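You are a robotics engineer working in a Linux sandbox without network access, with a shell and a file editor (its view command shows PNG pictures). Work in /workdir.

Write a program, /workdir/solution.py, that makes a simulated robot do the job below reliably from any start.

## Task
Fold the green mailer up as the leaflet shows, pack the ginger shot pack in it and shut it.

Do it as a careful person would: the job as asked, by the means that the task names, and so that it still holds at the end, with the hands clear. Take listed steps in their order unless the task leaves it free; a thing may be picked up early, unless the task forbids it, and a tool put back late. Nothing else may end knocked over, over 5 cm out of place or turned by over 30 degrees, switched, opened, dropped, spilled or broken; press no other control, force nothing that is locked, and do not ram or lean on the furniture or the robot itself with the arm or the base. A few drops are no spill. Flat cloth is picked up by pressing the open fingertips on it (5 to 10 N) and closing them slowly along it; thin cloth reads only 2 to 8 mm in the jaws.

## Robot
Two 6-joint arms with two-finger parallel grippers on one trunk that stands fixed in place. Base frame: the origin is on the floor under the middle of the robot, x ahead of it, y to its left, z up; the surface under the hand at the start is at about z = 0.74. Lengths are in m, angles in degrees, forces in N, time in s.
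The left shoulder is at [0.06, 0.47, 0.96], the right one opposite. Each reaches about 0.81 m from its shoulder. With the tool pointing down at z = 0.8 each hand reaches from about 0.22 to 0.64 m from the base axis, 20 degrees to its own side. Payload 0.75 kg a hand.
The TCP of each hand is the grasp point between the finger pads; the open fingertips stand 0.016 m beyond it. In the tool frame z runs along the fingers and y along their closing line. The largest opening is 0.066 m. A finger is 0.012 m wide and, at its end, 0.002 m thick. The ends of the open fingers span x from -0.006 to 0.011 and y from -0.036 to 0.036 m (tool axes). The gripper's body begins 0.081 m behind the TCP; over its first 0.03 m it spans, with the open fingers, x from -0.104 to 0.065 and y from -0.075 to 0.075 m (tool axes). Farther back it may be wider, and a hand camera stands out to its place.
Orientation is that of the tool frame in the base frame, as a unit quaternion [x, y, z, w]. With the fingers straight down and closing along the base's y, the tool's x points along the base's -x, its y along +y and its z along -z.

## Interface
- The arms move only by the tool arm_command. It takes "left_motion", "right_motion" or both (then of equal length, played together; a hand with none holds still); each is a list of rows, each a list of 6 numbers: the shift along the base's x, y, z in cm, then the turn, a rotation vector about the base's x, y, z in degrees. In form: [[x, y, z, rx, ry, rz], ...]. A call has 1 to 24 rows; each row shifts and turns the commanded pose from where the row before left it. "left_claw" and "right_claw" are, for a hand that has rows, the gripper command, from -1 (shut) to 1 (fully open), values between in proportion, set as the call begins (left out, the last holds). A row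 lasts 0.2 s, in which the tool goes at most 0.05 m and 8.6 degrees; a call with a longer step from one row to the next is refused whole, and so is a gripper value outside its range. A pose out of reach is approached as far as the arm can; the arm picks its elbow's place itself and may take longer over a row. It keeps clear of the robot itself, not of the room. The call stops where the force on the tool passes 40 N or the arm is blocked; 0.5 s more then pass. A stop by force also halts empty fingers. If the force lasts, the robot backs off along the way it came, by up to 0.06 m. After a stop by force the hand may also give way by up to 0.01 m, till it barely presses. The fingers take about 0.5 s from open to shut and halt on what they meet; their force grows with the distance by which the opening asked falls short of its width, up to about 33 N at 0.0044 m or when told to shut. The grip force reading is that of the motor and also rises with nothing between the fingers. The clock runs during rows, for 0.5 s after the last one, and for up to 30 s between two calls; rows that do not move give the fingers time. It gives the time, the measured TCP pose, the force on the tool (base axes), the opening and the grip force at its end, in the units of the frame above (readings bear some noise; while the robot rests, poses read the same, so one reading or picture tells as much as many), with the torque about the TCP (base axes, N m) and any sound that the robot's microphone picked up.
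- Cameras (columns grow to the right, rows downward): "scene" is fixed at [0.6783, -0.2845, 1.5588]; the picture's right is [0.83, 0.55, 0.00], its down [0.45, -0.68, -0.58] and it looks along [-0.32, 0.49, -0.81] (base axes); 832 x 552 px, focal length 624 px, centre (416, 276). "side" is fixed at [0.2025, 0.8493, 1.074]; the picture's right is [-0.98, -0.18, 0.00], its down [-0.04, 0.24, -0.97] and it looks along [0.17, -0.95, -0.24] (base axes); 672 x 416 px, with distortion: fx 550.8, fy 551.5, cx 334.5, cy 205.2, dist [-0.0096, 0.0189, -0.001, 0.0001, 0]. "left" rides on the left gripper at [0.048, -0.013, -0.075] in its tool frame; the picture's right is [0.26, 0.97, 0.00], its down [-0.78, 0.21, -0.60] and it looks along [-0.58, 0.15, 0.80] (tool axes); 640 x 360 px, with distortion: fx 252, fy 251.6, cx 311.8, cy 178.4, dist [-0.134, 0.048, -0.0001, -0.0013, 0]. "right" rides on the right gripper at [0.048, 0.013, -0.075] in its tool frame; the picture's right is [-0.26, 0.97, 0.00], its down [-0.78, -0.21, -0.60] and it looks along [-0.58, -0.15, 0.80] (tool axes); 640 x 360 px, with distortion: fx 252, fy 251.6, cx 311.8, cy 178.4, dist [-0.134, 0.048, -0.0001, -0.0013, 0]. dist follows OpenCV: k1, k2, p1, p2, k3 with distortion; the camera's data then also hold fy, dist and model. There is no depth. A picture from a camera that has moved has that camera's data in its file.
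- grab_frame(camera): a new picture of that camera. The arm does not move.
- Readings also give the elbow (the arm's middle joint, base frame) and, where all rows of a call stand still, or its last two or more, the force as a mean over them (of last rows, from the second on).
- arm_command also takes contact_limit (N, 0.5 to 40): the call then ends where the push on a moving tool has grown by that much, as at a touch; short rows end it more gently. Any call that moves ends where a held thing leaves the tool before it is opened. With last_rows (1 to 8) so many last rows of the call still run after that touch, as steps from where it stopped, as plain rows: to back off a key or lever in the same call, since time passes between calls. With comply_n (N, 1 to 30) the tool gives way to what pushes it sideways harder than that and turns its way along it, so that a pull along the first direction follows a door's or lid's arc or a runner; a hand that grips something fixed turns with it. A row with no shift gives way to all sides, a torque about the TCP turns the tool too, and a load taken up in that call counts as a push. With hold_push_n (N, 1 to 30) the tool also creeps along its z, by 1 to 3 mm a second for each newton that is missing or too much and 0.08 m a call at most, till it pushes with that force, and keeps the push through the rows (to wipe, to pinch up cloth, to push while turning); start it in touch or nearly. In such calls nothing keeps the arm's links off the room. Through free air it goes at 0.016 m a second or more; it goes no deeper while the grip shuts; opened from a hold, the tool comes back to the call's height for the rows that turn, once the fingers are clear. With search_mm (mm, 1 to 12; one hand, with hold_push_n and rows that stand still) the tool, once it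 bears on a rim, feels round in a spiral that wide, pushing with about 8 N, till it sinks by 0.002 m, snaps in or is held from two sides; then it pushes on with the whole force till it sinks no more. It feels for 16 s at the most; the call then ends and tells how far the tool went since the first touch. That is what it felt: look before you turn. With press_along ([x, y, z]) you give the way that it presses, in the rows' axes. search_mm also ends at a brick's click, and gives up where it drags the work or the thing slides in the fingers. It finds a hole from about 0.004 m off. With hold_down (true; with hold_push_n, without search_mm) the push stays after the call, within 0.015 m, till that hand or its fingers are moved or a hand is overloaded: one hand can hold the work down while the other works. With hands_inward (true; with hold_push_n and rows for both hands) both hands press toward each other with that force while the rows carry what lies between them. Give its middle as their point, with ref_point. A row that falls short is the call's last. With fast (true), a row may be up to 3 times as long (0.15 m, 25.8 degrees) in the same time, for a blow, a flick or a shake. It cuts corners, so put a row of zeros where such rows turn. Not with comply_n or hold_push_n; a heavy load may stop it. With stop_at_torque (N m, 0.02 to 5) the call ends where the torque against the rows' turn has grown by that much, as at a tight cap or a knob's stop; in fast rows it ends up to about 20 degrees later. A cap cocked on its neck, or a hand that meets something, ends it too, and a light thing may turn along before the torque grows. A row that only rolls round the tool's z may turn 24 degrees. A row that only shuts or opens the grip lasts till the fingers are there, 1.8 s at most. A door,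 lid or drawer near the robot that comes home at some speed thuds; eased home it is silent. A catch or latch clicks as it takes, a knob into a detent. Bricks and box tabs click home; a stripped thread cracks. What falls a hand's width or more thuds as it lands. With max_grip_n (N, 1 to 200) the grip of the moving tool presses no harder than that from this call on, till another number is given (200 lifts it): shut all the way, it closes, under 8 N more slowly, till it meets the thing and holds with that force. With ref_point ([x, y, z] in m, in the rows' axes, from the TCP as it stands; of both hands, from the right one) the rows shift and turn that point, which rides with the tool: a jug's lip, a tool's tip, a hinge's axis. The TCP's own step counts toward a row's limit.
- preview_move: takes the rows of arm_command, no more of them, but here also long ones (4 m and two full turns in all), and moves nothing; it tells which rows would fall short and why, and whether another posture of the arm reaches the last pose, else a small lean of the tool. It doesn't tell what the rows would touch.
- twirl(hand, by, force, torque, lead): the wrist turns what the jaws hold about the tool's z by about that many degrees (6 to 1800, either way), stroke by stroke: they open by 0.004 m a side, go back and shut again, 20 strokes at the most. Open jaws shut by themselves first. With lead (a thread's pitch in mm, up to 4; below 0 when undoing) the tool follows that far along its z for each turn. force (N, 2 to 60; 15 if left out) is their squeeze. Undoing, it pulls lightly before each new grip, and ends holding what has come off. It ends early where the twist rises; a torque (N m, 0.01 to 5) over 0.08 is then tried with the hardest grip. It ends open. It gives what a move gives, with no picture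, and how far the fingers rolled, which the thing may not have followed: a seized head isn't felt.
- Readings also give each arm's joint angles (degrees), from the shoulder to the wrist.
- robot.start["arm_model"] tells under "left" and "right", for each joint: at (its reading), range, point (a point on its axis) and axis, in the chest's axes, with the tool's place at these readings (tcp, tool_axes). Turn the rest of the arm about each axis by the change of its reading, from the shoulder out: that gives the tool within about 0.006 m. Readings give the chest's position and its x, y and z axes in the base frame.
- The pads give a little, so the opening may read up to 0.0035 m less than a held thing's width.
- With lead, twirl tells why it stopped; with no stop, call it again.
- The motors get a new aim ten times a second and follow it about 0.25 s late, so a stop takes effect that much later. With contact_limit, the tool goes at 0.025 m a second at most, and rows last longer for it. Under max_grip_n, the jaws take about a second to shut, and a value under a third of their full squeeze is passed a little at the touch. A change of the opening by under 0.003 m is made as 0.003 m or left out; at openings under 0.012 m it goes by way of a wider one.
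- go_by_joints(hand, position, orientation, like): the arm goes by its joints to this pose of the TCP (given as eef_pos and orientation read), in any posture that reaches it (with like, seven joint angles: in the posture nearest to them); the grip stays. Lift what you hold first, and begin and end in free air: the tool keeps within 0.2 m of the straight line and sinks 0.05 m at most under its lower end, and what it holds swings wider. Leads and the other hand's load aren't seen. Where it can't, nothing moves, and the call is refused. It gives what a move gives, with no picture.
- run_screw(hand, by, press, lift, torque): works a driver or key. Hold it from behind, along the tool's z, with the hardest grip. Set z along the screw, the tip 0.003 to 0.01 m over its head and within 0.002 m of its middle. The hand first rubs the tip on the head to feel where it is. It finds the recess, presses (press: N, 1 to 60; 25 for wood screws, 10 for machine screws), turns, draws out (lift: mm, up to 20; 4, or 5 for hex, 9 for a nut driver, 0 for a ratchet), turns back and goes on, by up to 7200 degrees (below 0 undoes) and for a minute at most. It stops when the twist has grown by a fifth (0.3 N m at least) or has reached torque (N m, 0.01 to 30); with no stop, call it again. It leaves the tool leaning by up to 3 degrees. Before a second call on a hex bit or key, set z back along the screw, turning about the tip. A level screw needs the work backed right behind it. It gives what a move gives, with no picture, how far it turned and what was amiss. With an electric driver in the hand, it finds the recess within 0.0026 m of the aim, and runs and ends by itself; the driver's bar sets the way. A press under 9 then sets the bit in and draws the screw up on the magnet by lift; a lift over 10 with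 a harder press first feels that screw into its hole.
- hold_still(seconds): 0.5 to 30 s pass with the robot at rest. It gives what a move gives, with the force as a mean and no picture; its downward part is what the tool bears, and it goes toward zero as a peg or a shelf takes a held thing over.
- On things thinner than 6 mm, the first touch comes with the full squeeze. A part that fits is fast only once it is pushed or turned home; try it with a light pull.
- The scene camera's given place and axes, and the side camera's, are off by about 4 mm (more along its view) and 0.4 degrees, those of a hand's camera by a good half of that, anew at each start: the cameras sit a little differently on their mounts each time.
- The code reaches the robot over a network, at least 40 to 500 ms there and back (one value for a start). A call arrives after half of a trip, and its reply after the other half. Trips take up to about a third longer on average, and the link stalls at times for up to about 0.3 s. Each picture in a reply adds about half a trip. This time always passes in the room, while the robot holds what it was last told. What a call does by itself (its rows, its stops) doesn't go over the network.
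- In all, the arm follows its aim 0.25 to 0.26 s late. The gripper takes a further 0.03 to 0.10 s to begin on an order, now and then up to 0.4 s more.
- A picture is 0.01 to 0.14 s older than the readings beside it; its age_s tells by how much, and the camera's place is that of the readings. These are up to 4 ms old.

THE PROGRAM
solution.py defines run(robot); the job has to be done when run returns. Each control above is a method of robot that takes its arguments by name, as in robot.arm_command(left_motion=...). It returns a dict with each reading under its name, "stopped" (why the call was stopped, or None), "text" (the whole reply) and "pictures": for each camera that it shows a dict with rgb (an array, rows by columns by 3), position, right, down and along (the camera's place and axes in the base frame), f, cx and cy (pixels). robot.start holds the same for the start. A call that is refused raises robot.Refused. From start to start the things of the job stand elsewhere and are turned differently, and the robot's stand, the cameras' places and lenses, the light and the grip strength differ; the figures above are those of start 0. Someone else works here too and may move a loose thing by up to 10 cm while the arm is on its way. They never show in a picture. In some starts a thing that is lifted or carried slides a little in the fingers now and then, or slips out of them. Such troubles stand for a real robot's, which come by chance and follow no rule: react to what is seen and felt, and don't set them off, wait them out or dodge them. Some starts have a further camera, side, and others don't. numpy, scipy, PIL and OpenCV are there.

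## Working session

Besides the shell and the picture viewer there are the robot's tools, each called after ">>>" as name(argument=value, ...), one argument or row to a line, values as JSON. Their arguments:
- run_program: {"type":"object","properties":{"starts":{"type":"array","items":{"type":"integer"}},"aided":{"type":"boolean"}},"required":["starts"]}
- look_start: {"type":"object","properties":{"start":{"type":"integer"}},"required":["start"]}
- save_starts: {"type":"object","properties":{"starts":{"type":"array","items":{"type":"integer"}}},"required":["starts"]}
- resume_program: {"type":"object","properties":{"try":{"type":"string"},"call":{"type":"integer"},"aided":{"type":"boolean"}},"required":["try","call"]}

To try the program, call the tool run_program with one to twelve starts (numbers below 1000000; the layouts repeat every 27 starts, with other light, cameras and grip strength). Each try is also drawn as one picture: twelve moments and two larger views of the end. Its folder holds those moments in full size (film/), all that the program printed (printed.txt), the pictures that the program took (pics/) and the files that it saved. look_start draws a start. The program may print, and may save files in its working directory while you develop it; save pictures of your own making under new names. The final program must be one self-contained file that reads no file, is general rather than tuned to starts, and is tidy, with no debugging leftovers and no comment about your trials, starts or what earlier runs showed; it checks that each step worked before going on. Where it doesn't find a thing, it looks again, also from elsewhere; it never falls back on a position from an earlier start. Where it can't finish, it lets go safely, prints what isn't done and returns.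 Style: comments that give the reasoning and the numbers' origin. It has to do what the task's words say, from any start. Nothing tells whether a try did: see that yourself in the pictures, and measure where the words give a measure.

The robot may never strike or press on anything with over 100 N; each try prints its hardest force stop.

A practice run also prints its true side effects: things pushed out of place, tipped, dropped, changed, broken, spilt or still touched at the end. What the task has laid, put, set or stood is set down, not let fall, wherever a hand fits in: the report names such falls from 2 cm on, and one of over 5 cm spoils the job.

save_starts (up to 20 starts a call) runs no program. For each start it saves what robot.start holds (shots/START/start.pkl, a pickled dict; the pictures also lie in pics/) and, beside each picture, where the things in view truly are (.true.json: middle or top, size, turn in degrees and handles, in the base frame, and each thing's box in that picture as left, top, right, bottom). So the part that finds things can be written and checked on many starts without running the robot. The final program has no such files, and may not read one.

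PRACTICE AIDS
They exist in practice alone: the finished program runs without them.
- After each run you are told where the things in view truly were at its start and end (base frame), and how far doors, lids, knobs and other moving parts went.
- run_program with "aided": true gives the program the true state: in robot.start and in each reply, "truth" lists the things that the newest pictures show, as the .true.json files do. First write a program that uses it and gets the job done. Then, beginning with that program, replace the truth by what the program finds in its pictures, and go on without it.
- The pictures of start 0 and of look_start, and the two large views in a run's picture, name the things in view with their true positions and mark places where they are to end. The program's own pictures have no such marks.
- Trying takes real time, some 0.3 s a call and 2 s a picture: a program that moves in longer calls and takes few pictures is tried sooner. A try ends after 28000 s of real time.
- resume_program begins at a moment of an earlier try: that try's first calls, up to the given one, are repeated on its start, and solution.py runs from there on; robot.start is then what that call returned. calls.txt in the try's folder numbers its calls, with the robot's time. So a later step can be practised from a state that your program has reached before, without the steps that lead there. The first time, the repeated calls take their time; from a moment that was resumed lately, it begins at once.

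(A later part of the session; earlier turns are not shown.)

```bash
cd /workdir; cat src/p1_geometry.py src/p2_arm.py
```

```text
"""Fold a roll-end mailer from its flat blank, put the ginger shot pack in it and shut it.

Lengths are in mm, angles in degrees (joint angles in radians), forces in N.

The mailer is modelled as 17 stiff panels on creases, and that model is fitted to the outline
of the green card in the pictures. The flat blank first serves as a calibration target, since
the fingertips lie up to 2 cm from where the motors read them. Then one hand holds the card
down while the other folds it, in the leaflet's order. Every fold is looked at afterwards and
is made again if it did not take.

Folds are written in the mailer's frame: X towards the lid, Y to its left, z up from the table.
They are written for the left hand and mirrored for the right, so Y points to the hand's side.
"""
from collections import namedtuple

import cv2
import numpy as np
from numpy.linalg import norm
from scipy.ndimage import map_coordinates
from scipy.optimize import least_squares
from scipy.spatial import cKDTree

LEFT, RIGHT = "left", "right"
SIDE = {LEFT: 1, RIGHT: -1}
OTHER = {LEFT: RIGHT, RIGHT: LEFT}
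TABLE = 740.0
UP = np.array([0.0, 0.0, 1.0])
DOWN = np.diag([-1.0, 1.0, -1.0])
rad, deg = np.radians, np.degrees


class Trouble(Exception):
    """A step cannot be finished as planned."""


class OutOfReach(Trouble):
    """No posture of the arm reaches a pose."""


# ---------------------------------------------------------------- rotations

def vec(*values):
    return np.array(values, float)


def expm(rotation_vector):
    return cv2.Rodrigues(np.asarray(rotation_vector, float))[0]


def logm(R):
    v = vec(R[2, 1] - R[1, 2], R[0, 2] - R[2, 0], R[1, 0] - R[0, 1]) / 2
    cosine = (np.trace(R) - 1) / 2
    if cosine < -0.99:
        return cv2.Rodrigues(R)[0][:, 0]
    return v * np.arctan2(norm(v), cosine) / max(norm(v), 1e-12)


def from_quaternion(q):
    v = np.asarray(q[:3], float)
    return expm(v / max(norm(v), 1e-12) * 2 * np.arctan2(norm(v), q[3]))


def nearest_rotation(M):
    u, _, v = np.linalg.svd(M)
    return u @ v


def yaw(angle):
    return expm(UP * rad(angle))


def heading(angle):
    return vec(np.cos(rad(angle)), np.sin(rad(angle)), 0)


def wrap(angle, period=360):
    return (angle + period / 2) % period - period / 2


def tool(lean_x, lean_y, x_heading):
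    """Fingers down, the wrist leaning towards +X and +Y, the tool's x along the heading."""
    return expm(rad([-lean_y, lean_x, 0])) @ yaw(x_heading - 180) @ DOWN


def lookup(key, table):
    """Interpolate the other columns of a table by its first."""
    columns = np.array(table, float).T
    return [np.interp(key, columns[0], column) for column in columns[1:]]


# ---------------------------------------------------------------- the mailer

Panel = namedtuple("Panel", "parent pivot axis outline")
CARD = 2.9          # thickness; the creases lie in the middle of it
WALL_X = 52.5       # the creases of the front and back walls
PACK_SIZE = vec(125, 54, 36)


def blank_panels():
    """The blank as measured in close pictures. The base's 'crease' is its turn on the table."""
    def symmetric(half):
        return half + [(x, -y) for x, y in half[::-1]]

    panels = {
        "base": Panel(None, (0, 0), UP, symmetric([(52.5, 88.2), (-52.5, 88.2)])),
        "front": Panel("base", (-52.5, 0), vec(0, 1, 0), symmetric(
            [(-52.5, 85), (-100.3, 85), (-100.3, 10.5), (-92.8, 7.5), (-89.8, 0.5)])),
        "back": Panel("base", (52.5, 0), vec(0, -1, 0), symmetric([(100.6, 85), (52.5, 85)])),
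        "lid": Panel("back", (100.6, 0), vec(0, -1, 0), symmetric([(202.3, 77.2), (100.6, 77.2)])),
        "tuck": Panel("lid", (202.3, 0), vec(0, -1, 0), symmetric(
            [(244.2, 52), (242.7, 60), (238.3, 66.5), (232, 70.8), (224, 72.4), (202.3, 72.4)])),
    }
    ear = [(98, 85), (96, 108.5), (81.7, 132.6), (59, 132.6), (56, 129), (56, 85)]
    for hand, side in SIDE.items():
        for name, parent, crease, outline in (
                ("back ear", "back", 85, ear),
                ("front ear", "front", 85, [(-x, y) for x, y in ear[::-1]]),
                ("outer", "base", 88.2, [(53.5, 88.2), (53.5, 136.2), (-53.5, 136.2), (-53.5, 88.2)]),
                ("top", hand + " outer", 136.2, [(50.3, 136.2), (49.8, 143.1), (-49.8, 143.1), (-50.3, 136.2)]),
                ("inner", hand + " top", 143.1, [(49.8, 143.1), (46.3, 187.7), (-46.3, 187.7), (-49.8, 143.1)]),
                ("wing", "lid", 77.2, [(194.7, 77.2), (180.9, 115.4), (146, 115.4), (125.4, 104),
                                       (112.7, 94.6), (105.2, 84.5), (102, 77.2)])):
            outline = [(x, y * side) for x, y in outline[::side]]
            panels[f"{hand} {name}"] = Panel(parent, (0, crease * side), vec(side, 0, 0), outline)
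    return panels


def rim(outline, spacing):
    """Points along an anticlockwise outline, corners included, and its direction at each."""
    corners = np.c_[outline, np.full(len(outline), CARD / 2)]
    points, directions = [], []
    for a, b in zip(corners, np.roll(corners, -1, 0)):
        count = int(norm(b - a) / spacing) + 1
        points += list(np.linspace(a, b, count, endpoint=False))
        directions += [(b - a) / norm(b - a)] * count
    return np.array(points), np.array(directions)


def ancestors(name):
    return [name] + ancestors(PANELS[name].parent) if name else []


PANELS = blank_panels()
INDEX = {name: i for i, name in enumerate(PANELS)}
PIVOTS = np.array([(*panel.pivot, CARD / 2) for panel in PANELS.values()])
AXES = np.array([panel.axis for panel in PANELS.values()])
MOVED_BY = np.array([[crease in ancestors(name) for crease in PANELS] for name in PANELS])
RIMS = [rim(panel.outline, 3) for panel in PANELS.values()]
OWNER = np.concatenate([[i] * len(points) for i, (points, _) in enumerate(RIMS)])


class Mailer:
    """The mailer's place and folds: state holds x, y and one angle for each panel."""

    def __init__(self, state=None):
        self.state = np.zeros(2 + len(PANELS)) if state is None else np.array(state, float)

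    def __getitem__(self, name):
        return self.state[2 + INDEX[name]]

    def __setitem__(self, name, angle):
        self.state[2 + INDEX[name]] = angle

    @property
    def pose(self):
        return self.state[:3].copy()

    @property
    def centre(self):
        return vec(*self.state[:2], TABLE)

    @property
    def axes(self):
        return yaw(self["base"])

    def at(self, pose):
        return Mailer([*pose, *self.state[3:]])

    def frames(self):
        R, t = np.empty((len(PANELS), 3, 3)), np.empty((len(PANELS), 3))
        for i, panel in enumerate(PANELS.values()):
            j = INDEX.get(panel.parent)
            R0, t0 = (np.eye(3), self.centre) if j is None else (R[j], t[j])
            turn = expm(panel.axis * rad(self.state[2 + i]))
            R[i], t[i] = R0 @ turn, t0 + R0 @ (PIVOTS[i] - turn @ PIVOTS[i])
        return R, t

    def faces(self, eye):
        """For each panel, the rim of the face that is turned to the eye."""
        return [points @ R.T + t + R[:, 2] * np.sign(R[:, 2] @ (eye - t)) * CARD / 2
                for (points, _), R, t in zip(RIMS, *self.frames())]

    def points(self):
        """Points spread over all panels."""
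        return np.vstack([face.mean(0) + (face[::4] - face.mean(0)) * scale
                          for face in self.faces(self.centre + UP * 500) for scale in (0.95, 0.55)])


# ---------------------------------------------------------------- the arms

# The gripper in tool axes: the middle of the shut fingertips' end, and how fast a finger
# thickens behind it (24 degrees).
TIP = vec(3, 0, 16)
TAPER = 0.44
FULL = 66


def tip_corners(opening=0, finger=0):
    """The corners of the fingertips' ends: of both fingers, or of the one on the +y or -y side."""
    half = opening / 2
    ys = (finger * half, finger * (half + 2.5)) if finger else (-half - 2.5, half + 2.5)
    return np.array([[x, y, 16] for x in (-1.5, 7.5) for y in ys])


def leading(R, direction, corners):
    """The corner, or the middle of the corners, that leads in a direction."""
    ahead = corners @ R.T @ direction
    return corners[ahead > ahead.max() - 0.3].mean(0)


class Arm:
    """An arm's kinematics, where its hand truly is, and what to command to get it there.

    Two errors are kept apart. The hand is not where the motors read it: calibration holds
    offsets of the joints, of the camera on its mount and of the arm's base. And the readings
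    trail the command by sag and friction: a Kalman filter learns that from every free move.
    """

    JOINTS = [0, 1, 3, 4, 5, 6]                       # the third of the seven readings is fixed
    STIFFNESS = vec(160, 290, 290, 90, 140, 40) * 1e3   # N mm per radian, measured by pressing
    GEAR_LOSS = vec(0.2, 0.65, 0.25, 0.2, 0.2, 0.2)     # friction as a share of a joint's load
    MASSES = vec(0, 0.8, 0.35, 0.4, 0.15, 0.65)
    BASE_PIVOT = vec(350, 0, 800)
    # How large calibration's parts may be: joints, mount (shift, turn), base (shift, turn).
    SPREAD = np.repeat([0.05, 0.05, 3, 0.005, 10, 0.02], 3)

    def __init__(self, start, hand):
        model = start["arm_model"][hand]
        chest, axes = np.array(start["chest position"]), np.array(start["chest axes"]).T
        self.hand = hand
        self.q0 = rad(np.array(model["at"])[self.JOINTS])
        self.limits = rad(np.array(model["range"])[self.JOINTS])
        self.points = (np.array(model["point"])[self.JOINTS] @ axes.T + chest) * 1000
        self.axes = np.array(model["axis"])[self.JOINTS] @ axes.T
        self.axes /= norm(self.axes, axis=1)[:, None]
        self.p0 = (axes @ model["tcp"] + chest) * 1000
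        self.R0 = nearest_rotation(axes @ np.array(model["tool_axes"]).T)
        self.calibration = np.zeros(18)
        # Filter state: where the robot's commanded pose lies from our running sum of the rows (6),
        # and for each joint its sag per N m, its friction band and a slowly drifting rest.
        self.x = np.r_[np.zeros(6), rad([0, .2, .1, .9, .6, .6]), rad([.12, .27, .2, .12, .2, .2]), np.zeros(6)]
        self.P = np.diag(np.r_[np.zeros(6), rad([.001, .05, .15, .5, .5, .5]),
                               rad([.03, .15, .1, .05, .08, .08]), rad([.05] * 6)] ** 2)
        self.read(start)
        self.restart()

    def chain(self, q):
        """The TCP's position and axes, and a point on each joint's axis with that axis."""
        R, t = np.eye(3), np.zeros(3)
        points, axes = np.empty((6, 3)), np.empty((6, 3))
        for i in range(6):
            points[i], axes[i] = R @ self.points[i] + t, R @ self.axes[i]
            R = R @ expm(self.axes[i] * (q[i] - self.q0[i]))
            t = points[i] - R @ self.points[i]
        return R @ self.p0 + t, R @ self.R0, points, axes

    def fk(self, q):
        return self.chain(q)[:2]

    def jacobian(self, q):
        p, R, points, axes = self.chain(q)
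        return p, R, np.vstack([np.cross(axes, p - points).T, axes.T])

    def true(self, q, calibration=None):
        c = self.calibration if calibration is None else calibration
        p, R = self.fk(q + c[:6])
        base = expm(c[15:])
        return base @ (p - self.BASE_PIVOT) + self.BASE_PIVOT + c[12:15], base @ R

    def camera(self, q, position, axes, calibration=None):
        """Where the hand's camera truly is, from where the robot gives it."""
        c = self.calibration if calibration is None else calibration
        (p0, R0), (p, R) = self.fk(q), self.true(q, c)
        return p + R @ (R0.T @ (position - p0) + c[6:9]), R @ expm(c[9:12]) @ R0.T @ axes

    def solve(self, p, R, seed):
        """The readings, near the seed, at which the hand truly has this pose."""
        c = self.calibration
        base = expm(c[15:])
        p, R = base.T @ (p - c[12:15] - self.BASE_PIVOT) + self.BASE_PIVOT, base.T @ R
        q, weight = seed + c[:6], np.repeat([1, 300], 3)
        for _ in range(30):
            p1, R1, J = self.jacobian(q)
            error, J = np.r_[p - p1, logm(R @ R1.T)] * weight, J * weight[:, None]
            if np.abs(error).max() < 0.01:
                break
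            step = np.linalg.solve(J.T @ J + 10 * np.eye(6), J.T @ error)
            q = q + step * min(1, 0.4 / np.abs(step).max())
        if np.abs(error).max() > 1:
            raise OutOfReach(f"the {self.hand} arm does not reach {p.round()}")
        return q - c[:6]

    def check(self, q):
        if (q < self.limits[:, 0] + 0.04).any() or (q > self.limits[:, 1] - 0.04).any():
            raise OutOfReach(f"the {self.hand} arm would run into a joint's stop")
        return q

    def stretch(self, q):
        points = self.chain(q)[2]
        return norm(points[4] - points[1])

    def posture(self, p, R):
        """The usual posture for a pose, whatever the arm's is now; the roll is put into its range."""
        turn = np.arctan2(*(p - self.points[0])[1::-1]) - np.arctan2(*(self.p0 - self.points[0])[1::-1])
        q = self.q0 + np.r_[turn * self.axes[0, 2], np.zeros(5)]
        R0 = self.true(q)[1]
        lean = np.cross(R0[:, 2], R[:, 2])
        lean *= np.arctan2(norm(lean), R0[:, 2] @ R[:, 2]) / max(norm(lean), 1e-9)
        q = self.solve(p, expm(lean) @ R0, q)
        q[5] += logm(R @ self.true(q)[1].T) @ self.chain(q)[3][5]
        q = self.solve(p, R, q)
        q[5] = wrap(q[5], 2 * np.pi)
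        return self.check(q)

    def read(self, reply):
        """Joint readings come in tenths of a degree, so the TCP's finer reading is merged in."""
        q = rad(np.array(reply[self.hand + "_joint angles"])[self.JOINTS])
        p, R, J = self.jacobian(q)
        weight = np.repeat([10, 1000], 3)
        error = np.r_[np.array(reply[self.hand + "_eef_pos"]) * 1000 - p,
                      logm(from_quaternion(reply[self.hand + "_orientation"]) @ R.T)] * weight
        J = J * weight[:, None]
        self.q = q + np.linalg.solve(J.T @ J + np.eye(6) * 1500 ** 2, J.T @ error)
        self.opening = reply[self.hand + "_width"] * 1000

    def gravity(self, q):
        """The weight's torque on each joint in N m, from rough masses."""
        p, R, points, axes = self.chain(q)
        centres = np.array([points[0], *(points[1:5] + points[2:]) / 2, p + R @ vec(-10, 0, -110)])
        moment = (np.cumsum((self.MASSES[:, None] * centres)[::-1], 0)[::-1]
                  - np.cumsum(self.MASSES[::-1])[::-1, None] * points)
        return -0.0098 * (moment[:, 1] * axes[:, 0] - moment[:, 0] * axes[:, 1])

    def band(self, q, push=0):
        """How far each joint stays behind its command by friction."""
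        return self.x[12:18] + self.GEAR_LOSS * np.abs(self.gravity(q) * 1000 / self.STIFFNESS - push)

    def restart(self):
        """Take the readings as the goal: at the start, and after the robot has stopped a call."""
        self.goal, self.force, self.command = self.q.copy(), np.zeros(3), self.fk(self.q)
        self.sense = np.zeros(6)
        _, R, J = self.jacobian(self.q)
        J[3:] = R.T @ J[3:]
        self.x[:6] = -J @ (self.x[6:12] * self.gravity(self.q) + self.x[18:])
        self.P[:6] = self.P[:, :6] = 0
        self.P[:6, :6] = J @ np.diag(self.band(self.q) ** 2) @ J.T + np.diag(np.repeat([3, 0.01], 3) ** 2)

    def row(self, q, force):
        """The row that takes the arm on to q, where it is to push with this force.

        The joints are springs, so a force is asked for by aiming beyond the pose.
        """
        self.sense = np.clip(self.sense + (q - self.goal) / rad(0.12), -1, 1)
        self.goal, self.force = q, force
        push = self.jacobian(q)[2][:3].T @ force / self.STIFFNESS
        p, R = self.fk(q - self.x[6:12] * self.gravity(q) - self.x[18:] + self.sense * self.band(q, push) + push)
        (p0, R0), self.command = self.command, (p - self.x[:3], R @ expm(-self.x[3:6]))
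        return np.r_[(self.command[0] - p0) / 10, deg(logm(self.command[1] @ R0.T))]

    def learn(self, travel):
        """Update the filter with where a move through free air has ended."""
        _, R, J = self.jacobian(self.goal)
        J[3:] = R.T @ J[3:]
        H = np.hstack([np.linalg.inv(J), np.diag(self.gravity(self.goal)), -np.diag(self.sense), np.eye(6)])
        self.P[18:, 18:] += np.eye(6) * (rad(0.03) ** 2 + min(travel, 0.6) * rad(0.25) ** 2)
        noise = np.diag((rad(0.05) + self.band(self.goal) * (2.06 - 2 * np.abs(self.sense))) ** 2)
        gain = self.P @ H.T @ np.linalg.inv(H @ self.P @ H.T + noise)
        self.x = self.x + gain @ (self.q - self.goal)
        self.P = self.P - gain @ H @ self.P
```

```bash
cd /workdir; cat src/p3_vision.py
```

```text
# ---------------------------------------------------------------- vision

class View:
    """A picture without distortion, its pixels sorted by colour, and where it was taken from."""

    BORDER = 50     # room for the corners, which move outwards as the distortion goes

    def __init__(self, name, picture, q=None):
        self.name, self.q, self.f = name, q, picture["f"]
        self.given = (np.array(picture["position"]) * 1000,
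                      nearest_rotation(np.column_stack([picture[k] for k in ("right", "down", "along")])))
        self.position, self.axes = self.given
        self.slack = np.ones(6)
        # The robot's pixel coordinates begin at a pixel's corner, OpenCV's at its middle.
        centre = vec(picture["cx"], picture["cy"]) - 0.5
        self.centre = centre + self.BORDER
        before = np.array([[self.f, 0, centre[0]], [0, picture.get("fy", self.f), centre[1]], [0, 0, 1]])
        after = np.array([[self.f, 0, self.centre[0]], [0, self.f, self.centre[1]], [0, 0, 1]])
        self.size = np.array(picture["rgb"].shape[1::-1]) + 2 * self.BORDER
        maps = cv2.initUndistortRectifyMap(before, np.array(picture.get("dist", np.zeros(5)), float), None,
                                           after, tuple(self.size.tolist()), cv2.CV_32FC1)
        rgb = cv2.remap(cv2.GaussianBlur(picture["rgb"].astype(np.float32), (0, 0), 0.8), *maps, cv2.INTER_LINEAR)
        self.sort_colours(rgb)

    def sort_colours(self, rgb):
        """Colours are told by log(G/R) and log(B/G), counted from the wood's to cancel the cast.

        There the card lies at (0.65, 0.05), the pack's yellow at (0, -0.75) and all greys at
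        (0.2, 0.25). Dark grey is the robot, which may hide anything and so counts for nothing.
        """
        logs = np.log(rgb + 6)
        a, b, light = logs[..., 1] - logs[..., 0] + 0.28, logs[..., 2] - logs[..., 1] + 0.39, rgb[..., 1]
        for radius in (0.15, 0.1):
            wood = (np.hypot(a, b) < radius) & (light > 35)
            if wood.sum() > 3000:
                a, b = a - np.median(a[wood]), b - np.median(b[wood])
        wood_light = np.median(light[wood]) if wood.sum() > 3000 else 110
        green = (a > 0.4) & (light > 14)
        self.wood = (np.abs(a) < 0.13) & (np.abs(b) < 0.16) & (light > 22)
        self.yellow = (b < -0.28) & (a < 0.3) & (light > 25)
        white = ~green & (b > 0.12) & (light > wood_light * 1.1)
        self.card = green.astype(np.int8) - (self.wood | white)
        self.pack = 2 * self.yellow.astype(np.int8) + white - 2 * (self.wood | green).astype(np.int8)
        self.find_edges(a, rgb[..., 1] - rgb[..., 0])

    def find_edges(self, chroma, excess):
        """Where card meets wood or white, to a fraction of a pixel, with the outward normals."""
        contours = cv2.findContours((chroma > 0.36).astype(np.uint8), cv2.RETR_LIST, cv2.CHAIN_APPROX_NONE)[0]
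        pixels = np.vstack([c[::2, 0] for c in contours if len(c) > 25] + [np.zeros((1, 2), int)])
        smooth = cv2.GaussianBlur(chroma, (0, 0), 1.5)
        normals = -np.stack(np.gradient(smooth)[::-1], -1)[pixels[:, 1], pixels[:, 0]]
        normals /= norm(normals, axis=1)[:, None] + 1e-9
        across = (pixels[:, None] + normals[:, None] * np.arange(-4, 4.1, 0.5)[:, None]).transpose(2, 0, 1)[::-1]
        kind = map_coordinates(self.card, across, order=0)
        good = (kind[:, :3] > 0).all(1) & (kind[:, -3:] < 0).all(1)
        # G - R mixes linearly in a blurred edge, so its mean across the edge tells where that is.
        profile = map_coordinates(excess, across, order=1)
        inside, outside = profile[:, :3].mean(1, keepdims=True), profile[:, -3:].mean(1, keepdims=True)
        share = np.clip((profile - outside) / np.maximum(inside - outside, 1), 0, 1)
        self.edges = (pixels + normals * (share.sum(1, keepdims=True) / 2 - 4.25))[good]
        self.normals = normals[good]

    def project(self, points):
        local = (points - self.position) @ self.axes
        return self.centre + self.f * local[..., :2] / np.maximum(local[..., 2:], 1), local[..., 2]

    def sample(self, image, points):
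        """The image's value at each point; zero outside the picture."""
        pixels, depth = self.project(points)
        pixels = np.clip(np.round(pixels), 0, self.size - 1).astype(int)
        return image[pixels[..., 1], pixels[..., 0]] * (depth > 5)

    def cover(self, faces):
        """The pixels that these faces cover."""
        mask = np.zeros(self.size[::-1], np.uint8)
        for face in faces:
            pixels, depth = self.project(face)
            if (depth > 10).sum() > 2:
                cv2.fillPoly(mask, [np.round(pixels[depth > 10] * 16).astype(np.int32)], 1, shift=4)
        return mask

    def votes(self, mailer):
        """How many pixels under the model speak for it, and how many against."""
        under = self.card[self.cover(mailer.faces(self.position)) > 0]
        return vec(np.count_nonzero(under > 0), np.count_nonzero(under < 0))

    def match(self, mailer, reach):
        """Pair the picture's edges with the model's outline.

        Gives each pair's distance in pixels, the pixels per mm there, and how the distance changes
        with the mailer's state and with a shift and turn of the camera.
        """
        R, t = mailer.frames()
        faces = mailer.faces(self.position)
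        points = np.vstack(faces)
        along = np.vstack([directions @ Ri.T for (_, directions), Ri in zip(RIMS, R)])
        points += along * 0.7
        pixels, depth = self.project(points)
        tangents = self.project(points + along)[0] - pixels
        facing = np.sign(np.einsum("ij,ij->i", R[:, :, 2], self.position - t))[OWNER]
        normals = tangents[:, ::-1] * [-1, 1] * (facing / (norm(tangents, axis=1) + 1e-9))[:, None]
        beyond = np.round(pixels + 2.5 * normals).astype(int)
        outline = np.flatnonzero((depth > 15) & (beyond >= 0).all(1) & (beyond < self.size).all(1))
        outline = outline[self.cover(faces)[beyond[outline, 1], beyond[outline, 0]] == 0]
        if len(outline) == 0 or len(self.edges) == 0:
            return np.zeros(0), np.ones(0), np.zeros((0, len(mailer.state))), np.zeros((0, 6))
        # A difference in direction counts as a distance, so that corners pair with the right side.
        weight = 5 + 2 * reach * self.f / np.median(depth[outline])
        tree = cKDTree(np.c_[pixels[outline], normals[outline] * weight])
        nearest = outline[tree.query(np.c_[self.edges, self.normals * weight])[1]]
        scale, offset = self.f / depth[nearest], pixels[nearest] - self.edges
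        good = ((norm(offset, axis=1) < (3 * reach + 2) * scale + 2)
                & (np.einsum("ij,ij->i", normals[nearest], self.normals) > 0.8))
        i, scale = nearest[good], scale[good]
        slant = -np.einsum("ij,ij->i", normals[i], pixels[i] - self.centre) / self.f
        gradient = np.c_[normals[i], slant] * scale[:, None] @ self.axes.T
        axes, pivots = np.einsum("ijk,ik->ij", R, AXES), np.einsum("ijk,ik->ij", R, PIVOTS) + t
        by_angle = np.cross(points[i], gradient) @ axes.T - gradient @ np.cross(axes, pivots).T
        return (np.einsum("ij,ij->i", normals[i], offset[good]), scale,
                np.c_[gradient[:, :2], rad(by_angle) * MOVED_BY[OWNER[i]]],
                -np.c_[gradient, np.cross(points[i] - self.position, gradient)])


def fit(views, guess, spread, start=None, reaches=(6, 4, 2.5, 1.5, 1, 0.7, 0.5, 0.5)):
    """Fit the mailer, and each camera within its slack, to the edges: robust Gauss-Newton.

    Gives the mailer and the covariance of its state and of the cameras' corrections.
    """
    n = len(guess.state)
    placed = [(view.position, view.axes) for view in views]
    prior = np.concatenate([spread] + [view.slack for view in views]) ** -2.0
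    x = np.zeros(len(prior))
    if start is not None:
        x[:n] = start.state - guess.state
    for reach in reaches:
        H, g = np.diag(prior), prior * x
        for k, view in enumerate(views):
            error, scale, by_state, by_camera = view.match(Mailer(guess.state + x[:n]), reach)
            # Neighbouring edge points share their errors, so each counts as a fifth of a measurement.
            weight = 0.2 / ((reach * scale) ** 2 + 0.4 ** 2 + error ** 2)
            J, columns = np.c_[by_state, by_camera], np.r_[:n, n + 6 * k:n + 6 * k + 6]
            H[np.ix_(columns, columns)] += J.T @ (J * weight[:, None])
            g[columns] += J.T @ (weight * error)
        x -= np.linalg.solve(H, g)
        for view, (position, axes), change in zip(views, placed, x[n:].reshape(-1, 6)):
            view.position, view.axes = position + change[:3], expm(change[3:]) @ axes
    return Mailer(guess.state + x[:n]), np.linalg.inv(H)


def search(score, middle, extent, step, rounds=4):
    """The (x, y, turn) with the best score: a grid, then finer grids round its best point."""
    best, extent, step = np.array(middle, float), np.array(extent, float), np.array(step, float)
    for _ in range(rounds):
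        xs, ys, turns = (c + s * np.arange(-int(e / s), int(e / s) + 1) for c, e, s in zip(best, extent, step))
        shifts = np.array([(x, y, 0) for x in xs for y in ys])
        scores = np.array([score(shifts, turn) for turn in turns])
        i, j = np.unravel_index(scores.argmax(), scores.shape)
        best, extent, step = vec(*shifts[j, :2], turns[i]), step * 1.01, step / 2
    return best


def find_mailer(views, mailer, extent):
    """Slide the mailer, folded as it is, to where it covers most card and least wood."""
    points = mailer.at((0, 0, 0)).points()[::3]

    def score(shifts, turn):
        placed = shifts[:, None] + points @ yaw(turn).T
        return sum(view.sample(view.card, placed).sum(1) for view in views)

    return mailer.at(search(score, mailer.pose, extent, (16, 16, 10)))


def doubt(views, mailer):
    """The share of the pixels under the model that speak against it; 1 if hardly any is card."""
    card, other = sum(view.votes(mailer) for view in views)
    return other / (card + other) if card > 2000 else 1.0


def sweep_creases(views, mailer, spread):
    """Try each crease whose angle is in doubt over its range, and keep what the pixels favour."""
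    best = Mailer(mailer.state)
    for name, sigma in zip(list(PANELS)[1:], spread):
        if sigma >= 8:
            trials = []
            for change in np.linspace(-3, 3, 19):
                best[name] = max(mailer[name] + change * sigma, 0)
                card, other = sum(view.votes(best) for view in views)
                trials.append((card - other - 15 * change ** 2, best[name]))
            best[name] = max(trials)[1]
    return best


def pack_points(spacing):
    """Points of the pack, without the pale strip low on its long sides, which looks like wood."""
    xs, ys = (np.linspace(-1, 1, int(size / spacing) + 2) * size / 2 for size in PACK_SIZE[:2])
    return np.array([p for x in xs for y in ys for p in ((x, y, PACK_SIZE[2]), (x, y, 11), (x, y / 2, 0))]) + UP * TABLE


def pack_cover(view, pose, lift=0):
    pixels, depth = view.project(pack_points(200) @ yaw(pose[2]).T + vec(*pose[:2], lift))
    mask = np.zeros(view.size[::-1], np.uint8)
    if depth.min() > 10:
        cv2.fillConvexPoly(mask, cv2.convexHull(np.round(pixels * 16).astype(np.int32)), 1, shift=4)
    return mask > 0


def find_pack(views, middle, extent):
    """The pack's (x, y, heading), or None: a coarse search, then its outline is moved to fit."""
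    points = pack_points(20)

    def score(shifts, turn):
        placed = shifts[:, None] + points @ yaw(turn).T
        return sum((2 * view.sample(view.yellow, placed).astype(int) - view.sample(view.wood, placed)).sum(1)
                   for view in views)

    def overlap(pose):
        return sum(view.pack[pack_cover(view, pose)].sum() for view in views)

    pose = search(score, (*middle, 0), (*extent, 90), (16, 16, 15), rounds=2)
    for step in (6, 6, 3, 3, 1.5, 0.7):
        for move in np.diag([step] * 3):
            move[:2] = yaw(pose[2])[:2, :2] @ move[:2]
            pose = max((pose, pose + move, pose - move), key=overlap)
    # Seen whole, over half of the pack is yellow and next to nothing in its outline is wood.
    for view in views:
        mask = pack_cover(view, pose)
        if mask.sum() > 300 and view.yellow[mask].mean() > 0.35 and view.wood[mask].mean() < 0.2:
            return pose
    return None


Sample = namedtuple("Sample", "view blank position axes whiten")


class Calibration:
    """Finds the errors of the arms and of the scene camera from pictures of the flat blank.

    Each picture tells where its camera is relative to the blank. The blank's place is unknown
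    too, once for each place where it has lain.
    """

    SCENE_SPREAD = np.repeat([5, 0.008], 3)
    SLOP = np.repeat([0.5, 0.003], 3)       # what the arms' error model leaves unexplained

    def __init__(self, arms):
        self.arms, self.scene = arms, np.zeros(6)
        self.blanks, self.samples = [], []

    def values(self):
        return np.concatenate([self.arms[LEFT].calibration, self.arms[RIGHT].calibration, self.scene, *self.blanks])

    def adopt(self, x):
        self.arms[LEFT].calibration, self.arms[RIGHT].calibration, self.scene = x[:18], x[18:36], x[36:42]
        self.blanks = list(x[42:].reshape(-1, 3))

    def camera(self, view, x=None):
        x = self.values() if x is None else x
        if view.name == "scene":
            return view.given[0] + x[36:39], expm(x[39:42]) @ view.given[1]
        return self.arms[view.name].camera(view.q, *view.given, x[:18] if view.name == LEFT else x[18:36])

    def add(self, view):
        """Measure a picture against the blank's newest place, if enough of its outline is seen."""
        view.slack = np.repeat([20, 0.1], 3) if view.name in SIDE else self.SCENE_SPREAD * 2
        blank = find_mailer([view], Mailer().at(self.blanks[-1]), (50, 50, 11))
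        fixed = np.full(len(blank.state), 1e-3)
        _, covariance = fit([view], blank, fixed, reaches=(15, 10, 7, 5, 3, 2, 1, 0.7, 0.5, 0.5))
        if doubt([view], blank) < 0.04 and len(view.match(blank, 0.5)[0]) > 120:
            into = np.kron(np.eye(2), blank.axes.T)
            covariance = into @ covariance[-6:, -6:] @ into.T + np.diag(self.SLOP ** 2) * (view.name in SIDE)
            self.samples.append(Sample(view, len(self.blanks) - 1, blank.axes.T @ (view.position - blank.centre),
                                       blank.axes.T @ view.axes, np.linalg.inv(np.linalg.cholesky(covariance))))

    def misfits(self, x):
        """For each picture, six differences between prediction and measurement in standard deviations."""
        rows = []
        for view, k, position, axes, whiten in self.samples:
            blank = Mailer().at(x[42 + 3 * k:45 + 3 * k])
            p, R = self.camera(view, x)
            rows.append(whiten @ np.r_[blank.axes.T @ (p - blank.centre) - position, logm(blank.axes.T @ R @ axes.T)])
        return np.reshape(rows, (-1, 6))

    def solve(self):
        """Least squares, dropping the worst picture for as long as one clearly does not fit."""
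        spread = np.r_[Arm.SPREAD, Arm.SPREAD, self.SCENE_SPREAD]
        while self.samples:
            self.adopt(least_squares(lambda x: np.r_[self.misfits(x).ravel(), x[:42] / spread], self.values(),
                                     x_scale=np.r_[spread, [5, 5, 1] * len(self.blanks)], loss="soft_l1",
                                     f_scale=2, ftol=1e-4, max_nfev=20).x)
            misfit = np.sqrt((self.misfits(self.values()) ** 2).mean(1))
            if misfit.max() < 3:
                return
            del self.samples[misfit.argmax()]
```

```bash
cd /workdir; cat src/p4_worker.py src/p5_setup.py
```

```text
# ---------------------------------------------------------------- moving and looking

Pose = namedtuple("Pose", "p R force")      # of a TCP in the base frame, with the force it exerts
NO_FORCE = np.zeros(3)


class Slipped(Trouble):
    """What the hand carried has left the fingers."""


class Worker:
    """Moves the hands relative to the mailer and keeps track of it."""

    REACH = 590     # shoulder to wrist; the links add up to 606

    def __init__(self, robot):
        self.robot = robot
        self.arms = {hand: Arm(robot.start, hand) for hand in SIDE}
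        self.calibration = Calibration(self.arms)
        self.mailer = Mailer().at((340, 40, 0))
        self.spread = np.full(len(PANELS) - 1, 0.3)     # how well each crease's angle is known
        self.views, self.clicks = [], 0

    def call(self, name, **arguments):
        reply = getattr(self.robot, name)(**arguments)
        if name != "grab_frame":
            self.clicks += str(reply.get("heard", "")).count("click")
            for arm in self.arms.values():
                arm.read(reply)
        return reply

    def wait(self, seconds):
        self.call("hold_still", seconds=seconds)

    def at(self, hand, point, R, ref=TIP, force=NO_FORCE, frame=None):
        """The pose that puts the tool's point ref at a point of the mailer's (mirrored) frame."""
        frame = frame or self.mailer
        mirror = np.diag([1.0, SIDE[hand], 1.0])
        axes = frame.axes @ mirror
        return Pose(frame.centre + axes @ (np.asarray(point, float) - R @ ref), axes @ R @ mirror, axes @ force)

    def where(self, hand, ref=TIP):
        """Where the tool's point ref has truly got to, in the mailer's (mirrored) frame."""
        mirror = np.diag([1.0, SIDE[hand], 1.0])
        p, R = self.arms[hand].true(self.arms[hand].q)
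        return mirror @ self.mailer.axes.T @ (p + R @ mirror @ ref - self.mailer.centre)

    def now(self, hand, shift=NO_FORCE, force=NO_FORCE):
        """The pose last aimed for, shifted and with another force."""
        p, R = self.arms[hand].true(self.arms[hand].goal)
        axes = self.mailer.axes @ np.diag([1.0, SIDE[hand], 1.0])
        return Pose(p + axes @ shift, R, axes @ force)

    def reaches(self, hand, poses, spare=22):
        """Whether the arm gets to these poses with neither its elbow nor its wrist straight."""
        arm = self.arms[hand]
        try:
            postures = [arm.posture(p, R) for p, R, _ in poses]
        except OutOfReach:
            return False
        return all(arm.stretch(q) < self.REACH - spare and q[4] > rad(16) for q in postures)

    def move(self, hand, *poses, **options):
        self.move_together({hand: poses}, **options)

    def move_together(self, paths, step=15, turn=5, **options):
        """Straight lines through the poses, in rows of at most step mm, turn degrees and 4 N."""
        last = {hand: Pose(*self.arms[hand].true(self.arms[hand].goal), self.arms[hand].force) for hand in paths}
        joints = {hand: [(self.arms[hand].goal, None)] for hand in paths}
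        for targets in zip(*paths.values()):
            changes = [(b.p - a.p, logm(b.R @ a.R.T), b.force - a.force) for a, b in zip(last.values(), targets)]
            count = max(int(np.ceil(max(norm(p) / step, deg(norm(r)) / turn, norm(f) / 4, 0.5))) for p, r, f in changes)
            for hand, (p, r, f) in zip(paths, changes):
                arm, a = self.arms[hand], last[hand]
                for t in np.arange(1, count + 1) / count:
                    q = arm.check(arm.solve(a.p + p * t, expm(r * t) @ a.R, joints[hand][-1][0]))
                    joints[hand].append((q, a.force + f * t))
            last = dict(zip(paths, targets))
        self.play({hand: path[1:] for hand, path in joints.items()}, **options)

    def swing(self, poses, **options):
        """Go joint by joint through free air: the way to roll a wrist the long way round."""
        goals = {hand: self.arms[hand].posture(pose.p, pose.R) for hand, pose in poses.items()}
        count = 1 + int(max((deg(np.abs(q - self.arms[hand].goal)) / [3, 3, 4, 7, 7, 8]).max()
                            for hand, q in goals.items()))
        self.play({hand: [(q, NO_FORCE) for q in np.linspace(self.arms[hand].goal, goal, count + 1)[1:]]
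                   for hand, goal in goals.items()}, **options)

    def play(self, paths, opening=None, still=1, touching=False, carrying=False, **options):
        """Send joint paths as rows. Only moves that end touching nothing teach the arms' filters."""
        begun = {hand: self.arms[hand].goal for hand in paths}
        steps = list(zip(*paths.values()))
        rows = []
        for step in steps + steps[-1:] * still:
            row = np.array([self.arms[hand].row(*target) for hand, target in zip(paths, step)])
            parts = 1 + int(max(norm(row[:, :3], axis=1).max() / 4.9, norm(row[:, 3:], axis=1).max() / 8.5))
            rows += [row / parts] * parts
        if opening is not None:
            options.update({hand + "_claw": opening / FULL * 2 - 1 for hand in paths})
        for chunk in np.array_split(np.round(rows, 5), -(-len(rows) // 24)):
            motions = {hand + "_motion": chunk[:, i].tolist() for i, hand in enumerate(paths)}
            stopped = self.call("arm_command", **motions, **options)["stopped"]
            if stopped:
                for hand in paths:
                    self.arms[hand].restart()
                if "left the tool" not in stopped:
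                    raise Trouble(stopped)
                if carrying:
                    raise Slipped(stopped)
                # Card that was only leaning on both fingers has come free: go on from here.
                nearest = np.argmin([sum(norm(q - self.arms[hand].q) for hand, (q, _) in zip(paths, step))
                                     for step in steps])
                return self.play({hand: path[nearest:] for hand, path in paths.items()}, None, still, True)
        for hand in paths:
            arm = self.arms[hand]
            if not touching and not arm.force.any():
                arm.learn(np.abs(arm.goal - begun[hand]).max())

    def grip(self, hand, opening, still=3, **options):
        """Set the fingers and give them time, letting go of any push."""
        self.move(hand, self.now(hand), opening=opening, still=still, touching=True, **options)

    def lean(self, hand, force):
        self.move(hand, self.now(hand, force=vec(*force)), touching=True)

    def post(self, hand, R=None):
        """Where a hand waits beside the mailer: clear of every fold, its camera on the work."""
        p, watching, _ = self.at(hand, (-10, 205, 135), tool(0, 18, 90), frame=self.mailer.at((*self.mailer.pose[:2], 0)))
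        R = watching if R is None else R
        return Pose(p + (watching - R) @ TIP, R, NO_FORCE)

    def enter(self, hand, *poses, opening=None):
        """From its post: turn the hand there, then go in."""
        self.swing({hand: self.post(hand, poses[0].R)}, opening=opening)
        self.move(hand, *poses, step=28, turn=7)

    def leave(self, *hands):
        self.move_together({hand: [self.post(hand, self.now(hand).R)] for hand in hands}, step=28)
        self.swing({hand: self.post(hand) for hand in hands}, opening=FULL)

    def picture(self, name):
        picture = self.call("grab_frame", camera=name)["pictures"][name]
        view = View(name, picture, self.arms[name].q if name in SIDE else None)
        view.position, view.axes = self.calibration.camera(view)
        view.slack = Calibration.SLOP * (2 if name in SIDE and self.arms[name].force.any() else 0.7)
        return view

    def expect(self, name, angle, spread):
        self.mailer[name], self.spread[INDEX[name] - 1] = angle, spread

    def look(self, cameras=(LEFT, RIGHT, "scene"), shift=4):
        """Fit the mailer to new pictures; it is expected within about shift mm of where it was."""
        self.views = views = [self.picture(name) for name in cameras]
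        placed = [(view.position, view.axes) for view in views]
        best = None
        for extent in ((2 * shift, 2 * shift, 0), (130, 130, 45)):
            for view, place in zip(views, placed):
                view.position, view.axes = place
            guess = find_mailer(views, self.mailer, extent) if extent[0] > 8 else self.mailer
            start = sweep_creases(views, guess, self.spread)
            mailer, covariance = fit(views, guess, np.r_[shift, shift, shift / 2, self.spread], start)
            if best is None or doubt(views, mailer) < best[0] * 0.6:
                best = doubt(views, mailer), mailer, np.sqrt(np.diag(covariance))
            if best[0] < 0.025:
                break
        if best[0] > 0.12:
            raise Trouble("the mailer is not seen as it should be")
        self.mailer = best[1]
        self.spread = np.minimum(self.spread, np.maximum(best[2][3:len(self.mailer.state)] * 2, 1.5))


# ---------------------------------------------------------------- getting ready

# The mailer's working places as (x, y, turn), all within reach of both arms. Turned by 35 degrees,
# the left hand gets behind the lid. The ears need room before the trunk, the lid a nearer place.
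FOR_WALLS, FOR_SIDES, FOR_LID = vec(350, 80, 35), vec(415, 50, 0), vec(355, 5, 0)

# The hand's leans and rolls for the calibration pictures span those of the work.
FIRST_SURVEY = [(0, 15, 90), (22, 22, 150), (0, 15, 250), (-12, 35, 170), (-15, 5, 30)]
SECOND_SURVEY = [(0, 45, 90), (20, 12, 70), (0, 0, 130), (-15, 10, 200), (10, 25, 270), (0, 42, 180), (-10, 22, 10)]


def between(a, b, step=(10, 10, 3)):
    """The places on the way from a to b."""
    return np.linspace(a, b, int(np.abs((b - a) / step).max()) + 2)[1:]


class Preparer(Worker):
    """Finds the things, calibrates, and lays blank and pack out for the work."""

    pack = None

    def find_blank(self):
        """Look from both sides with all cameras; if that fails, from further places."""
        for x, y, half in ((330, 30, 290), (400, 130, 200), (330, -70, 200)):
            frame = Mailer().at((x, y, 0))
            self.swing({hand: self.at(hand, (0, half, 215), tool(0, 15, 90), frame=frame) for hand in SIDE},
                       opening=FULL)
            views = [self.picture(name) for name in (LEFT, RIGHT, "scene")]
            # The blank looks much the same turned by a third, so each sixth of a turn has its own search.
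            found = [find_mailer(views, Mailer().at((380, 50, turn)), (200, 330, 30)) for turn in range(-180, 180, 60)]
            self.mailer = max(found, key=lambda mailer: sum(view.votes(mailer) for view in views) @ (1, -2))
            if doubt(views, self.mailer) < 0.25:
                return
        raise Trouble("the mailer is not to be seen")

    def survey_pose(self, hand, R):
        """Hold the hand 10 cm up with the blank in the part of its picture that the fingers leave free."""
        frame = self.mailer.at((max(self.mailer.pose[0], 320), self.mailer.pose[1], 0))
        sight, camera = R @ vec(-0.37, 0, 0.93), R @ vec(45, 0, -91)
        point = vec(30, 50, 0) + sight * (100 + camera[2]) / sight[2] - camera
        poses = (self.at(hand, point + heading(115) * nearer, R, frame=frame) for nearer in range(0, 181, 30))
        return next((pose for pose in poses if self.reaches(hand, [pose])), None)

    def calibrate(self, leans):
        """Take pictures of the blank with each hand; begin again if it has been moved meanwhile."""
        calibration = self.calibration
        for _ in range(3):
            before, kept = calibration.values(), list(calibration.samples)
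            calibration.blanks.append(self.mailer.pose)
            self.swing({hand: self.post(hand) for hand in SIDE}, opening=FULL)
            calibration.add(self.picture("scene"))
            for hand in SIDE:
                for pose in filter(None, (self.survey_pose(hand, tool(*lean)) for lean in leans)):
                    self.swing({hand: pose})
                    calibration.add(self.picture(hand))
                self.swing({hand: self.post(hand)})
                calibration.add(self.picture(hand))
            calibration.solve()
            new = [sample.view.name for sample in calibration.samples if sample.blank == len(calibration.blanks) - 1]
            if min(new.count(hand) for hand in SIDE) >= len(leans) - 1:
                self.mailer = self.mailer.at(calibration.blanks[-1])
                return self.look()
            calibration.samples = kept
            calibration.adopt(before)
            self.find_blank()
        raise Trouble("the cameras could not be calibrated")

    def find_pack(self):
        """Search the newest pictures, then look from above the right half of the table."""
        for place in ((400, -200), (470, -60), (380, -380), None):
            self.pack = find_pack(self.views, (470, -100), (270, 380))
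            if self.pack is not None:
                return
            if place:
                self.swing({RIGHT: self.at(RIGHT, (0, 0, 180), tool(-10, 10, 180), frame=Mailer().at((*place, 0)))})
                self.views = [self.picture(RIGHT), self.picture("scene")]
                self.swing({RIGHT: self.post(RIGHT)})
        raise Trouble("the pack is not to be seen")

    def pack_pose(self, pack, R, height):
        """The right hand over the middle of the pack; R is in the pack's axes."""
        R = yaw(pack[2]) @ R
        return Pose(vec(*pack[:2], TABLE + height) - R @ TIP, R, NO_FORCE)

    def pack_grasps(self, pack):
        """Ways to take the pack across its width, the most upright first, each with the pack's heading.

        That heading is the end nearer to the shoulder; the wrist leans that way to reach farther.
        """
        away = self.arms[RIGHT].points[0, :2] - pack[:2]
        toward = deg(np.arctan2(away[1], away[0]))
        pack = vec(*pack[:2], toward + wrap(pack[2] - toward, 180))
        across = np.sign(toward - pack[2])
        for along, side in ((0, 0), (8, 0), (16, 0), (8, 4), (16, 4), (24, 0), (24, 5), (16, 9), (32, 5), (32, 10)):
            R = tool(along, side * across, 0)
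            if self.reaches(RIGHT, [self.pack_pose(pack, R, z) for z in (23, 50)], spare=15):
                yield pack, R

    def take_pack(self):
        """Grip the pack, with a last look from right above it. Gives the hand's axes in the pack's."""
        for _ in range(4):
            pack, R = next(self.pack_grasps(self.pack), (None, None))
            if pack is None:
                raise Trouble("the pack lies out of reach")
            nearer = pack + heading(pack[2]) * 35
            self.enter(RIGHT, self.pack_pose(nearer, R, 90), opening=FULL)
            self.views = [self.picture(RIGHT)]
            seen = find_pack(self.views, pack[:2], (50, 50))
            if seen is not None and norm(seen[:2] - pack[:2]) < 30 and abs(wrap(seen[2] - pack[2], 180)) < 15:
                self.pack = pack = vec(*seen[:2], pack[2] + wrap(seen[2] - pack[2], 180))
                self.move(RIGHT, self.pack_pose(pack, R, 50))
                self.move(RIGHT, self.pack_pose(pack, R, 23), step=8)
                # 10 N holds the pack without denting the carton.
                self.grip(RIGHT, 0, still=8, max_grip_n=10)
                if abs(self.arms[RIGHT].opening - PACK_SIZE[1]) < 6:
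                    return R
                self.grip(RIGHT, FULL, max_grip_n=200)
            self.move(RIGHT, self.pack_pose(nearer, R, 90), step=25)
            self.leave(RIGHT)
            self.look()
            self.find_pack()
        raise Trouble("the pack could not be gripped")

    def work_area(self, for_walls):
        """Where card and right hand will pass low over the table."""
        flat, walled = Mailer(), Mailer()
        walled["front"] = walled["back"] = 90
        places = [flat.at(pose) for pose in (self.mailer.pose, *between(self.mailer.pose, for_walls, (30, 30, 9)))]
        places += [walled.at(pose) for pose in between(for_walls, FOR_SIDES, (30, 30, 9))]
        hand = [FOR_SIDES[:2] + (x, -y) for x in (-35, 0, 35) for y in range(180, 245, 15)]
        box = [FOR_LID[:2] + (x, -y) for x in range(-70, 91, 20) for y in range(0, 101, 20)]
        return cKDTree(np.vstack([place.points()[:, :2] for place in places] + [hand, box]))

    def clutter(self):
        """Points of the table that no camera sees bare, or where one sees another thing."""
        cells = np.array([(x, y, TABLE) for x in range(180, 700, 6) for y in range(-420, 200, 6)], float)
        bare, taken = np.zeros(len(cells), bool), np.zeros(len(cells), bool)
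        for view in self.views:
            ours = view.cover(self.mailer.faces(view.position)) | pack_cover(view, self.pack)
            ours = cv2.dilate(ours, np.ones((13, 13), np.uint8)) > 0
            other = (((view.card != 0) & ~view.wood) | view.yellow) & ~ours
            taken |= view.sample(cv2.erode(other.astype(np.uint8), np.ones((3, 3), np.uint8)), cells) > 0
            bare |= view.sample(view.wood | ours, cells) > 0
        return cKDTree(cells[taken | ~bare, :2])

    def parking_place(self, work_area):
        """None if the pack may stay; else a near place out of the way with most room round it."""
        outline = pack_points(15)[::3, :2]

        def room(tree, places):
            return vec(*[tree.query(place[:2] + outline @ yaw(place[2])[:2, :2].T)[0].min() for place in places])

        if room(work_area, [self.pack])[0] > 18:
            return None
        places = np.array([(x, y, turn) for x in range(264, 580, 12) for y in range(-300, 0, 12)
                           for turn in range(-225, -45, 15)], float)
        places = places[room(work_area, places) > 22]
        score = np.minimum(room(self.clutter(), places), 55) - 0.06 * norm(places[:, :2] - self.pack[:2], axis=1)
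        for place in places[np.argsort(-score)[:300]]:
            if self.reaches(RIGHT, [self.pack_pose(place, tool(0, 0, 0), 23)], spare=-5):
                return place
        raise Trouble("there is no room to put the pack aside")

    def park_pack(self, place):
        """Carry the pack aside, 15 mm over the table: clear of the card, and no height to fall from."""
        R = self.take_pack()
        self.move(RIGHT, self.pack_pose(self.pack, R, 38), step=6, carrying=True, touching=True)
        self.move(RIGHT, self.pack_pose(place, R, 38), step=12, carrying=True, touching=True)
        self.move(RIGHT, self.pack_pose(place, R, 23)._replace(force=-2 * UP), step=4, carrying=True)
        self.grip(RIGHT, FULL, max_grip_n=200)
        self.move(RIGHT, self.pack_pose(place, R, 50), self.pack_pose(place, R, 70), step=20)
        self.leave(RIGHT)

    def drag_blank(self, goal, push=13):
        """Slide the blank under two fingertips: they grip the card better than the table does."""
        start = self.mailer.pose
        goal = vec(*goal[:2], start[2] + np.clip(wrap(goal[2] - start[2]), -75, 75))
        way = [start, *between(start, goal)]

        def press(hand, spot, lean, pose, z, force=0):
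            R = yaw(-pose[2] * SIDE[hand]) @ tool(*heading(110)[:2] * lean, 150)
            return self.at(hand, (*spot, z), R, leading(R, -UP, tip_corners()), -UP * force, self.mailer.at(pose))

        def choose(hand):
            for lean in (5, 16, 28):
                for spot in ((0, 115), (0, 165), (77, 108), (150, 90)):
                    poses = [press(hand, spot, lean, pose, 3) for pose in (start, (start + goal) / 2, goal)]
                    if self.reaches(hand, poses) and min(pose.p[0] for pose in poses) > 255:
                        return spot, lean
            raise Trouble("the blank lies out of reach")

        chosen = {hand: choose(hand) for hand in SIDE}

        def both(pose, z, force=0):
            return {hand: [press(hand, *chosen[hand], pose, z, force)] for hand in SIDE}

        self.swing({hand: poses[0] for hand, poses in both(start, 70).items()}, opening=0)
        self.look()
        if norm(self.mailer.pose - start) < 6:
            self.move_together(both(start, 18))
            self.move_together(both(start, 7), step=6)
            self.move_together(both(start, 3, push), step=3)
            paths = {hand: [press(hand, *chosen[hand], pose, 3, push) for pose in way] for hand in SIDE}
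            # The table's friction, about 0.35 of the push, is asked for too.
            self.move_together({hand: [b._replace(force=b.force + (b.p - a.p) / max(norm(b.p - a.p), 2) * push * 0.35)
                                       for a, b in zip(path, path[1:])] for hand, path in paths.items()})
            self.mailer = self.mailer.at(goal)
            self.move_together({hand: both(goal, 13)[hand] + both(goal, 70)[hand] for hand in SIDE})
        self.swing({hand: self.post(hand) for hand in SIDE}, opening=FULL)
        self.look(shift=10)

    def get_ready(self):
        self.find_blank()
        self.calibrate(FIRST_SURVEY)
        # The table may end not far before a blank that lies far out, so that stays about as far out.
        self.for_walls = for_walls = vec(np.clip(self.mailer.pose[0] - 20, FOR_WALLS[0], 380), *FOR_WALLS[1:])
        for _ in range(7):
            self.find_pack()
            place = self.parking_place(self.work_area(for_walls))
            if place is not None:
                self.park_pack(place)
                self.look()
            elif norm(self.mailer.pose[:2] - for_walls[:2]) > 15 or abs(wrap(self.mailer["base"] - for_walls[2])) > 6:
                self.drag_blank(for_walls)
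            else:
                self.mailer["base"] = wrap(self.mailer["base"])
                return self.calibrate(SECOND_SURVEY)
        raise Trouble("blank and pack could not be laid out")
```

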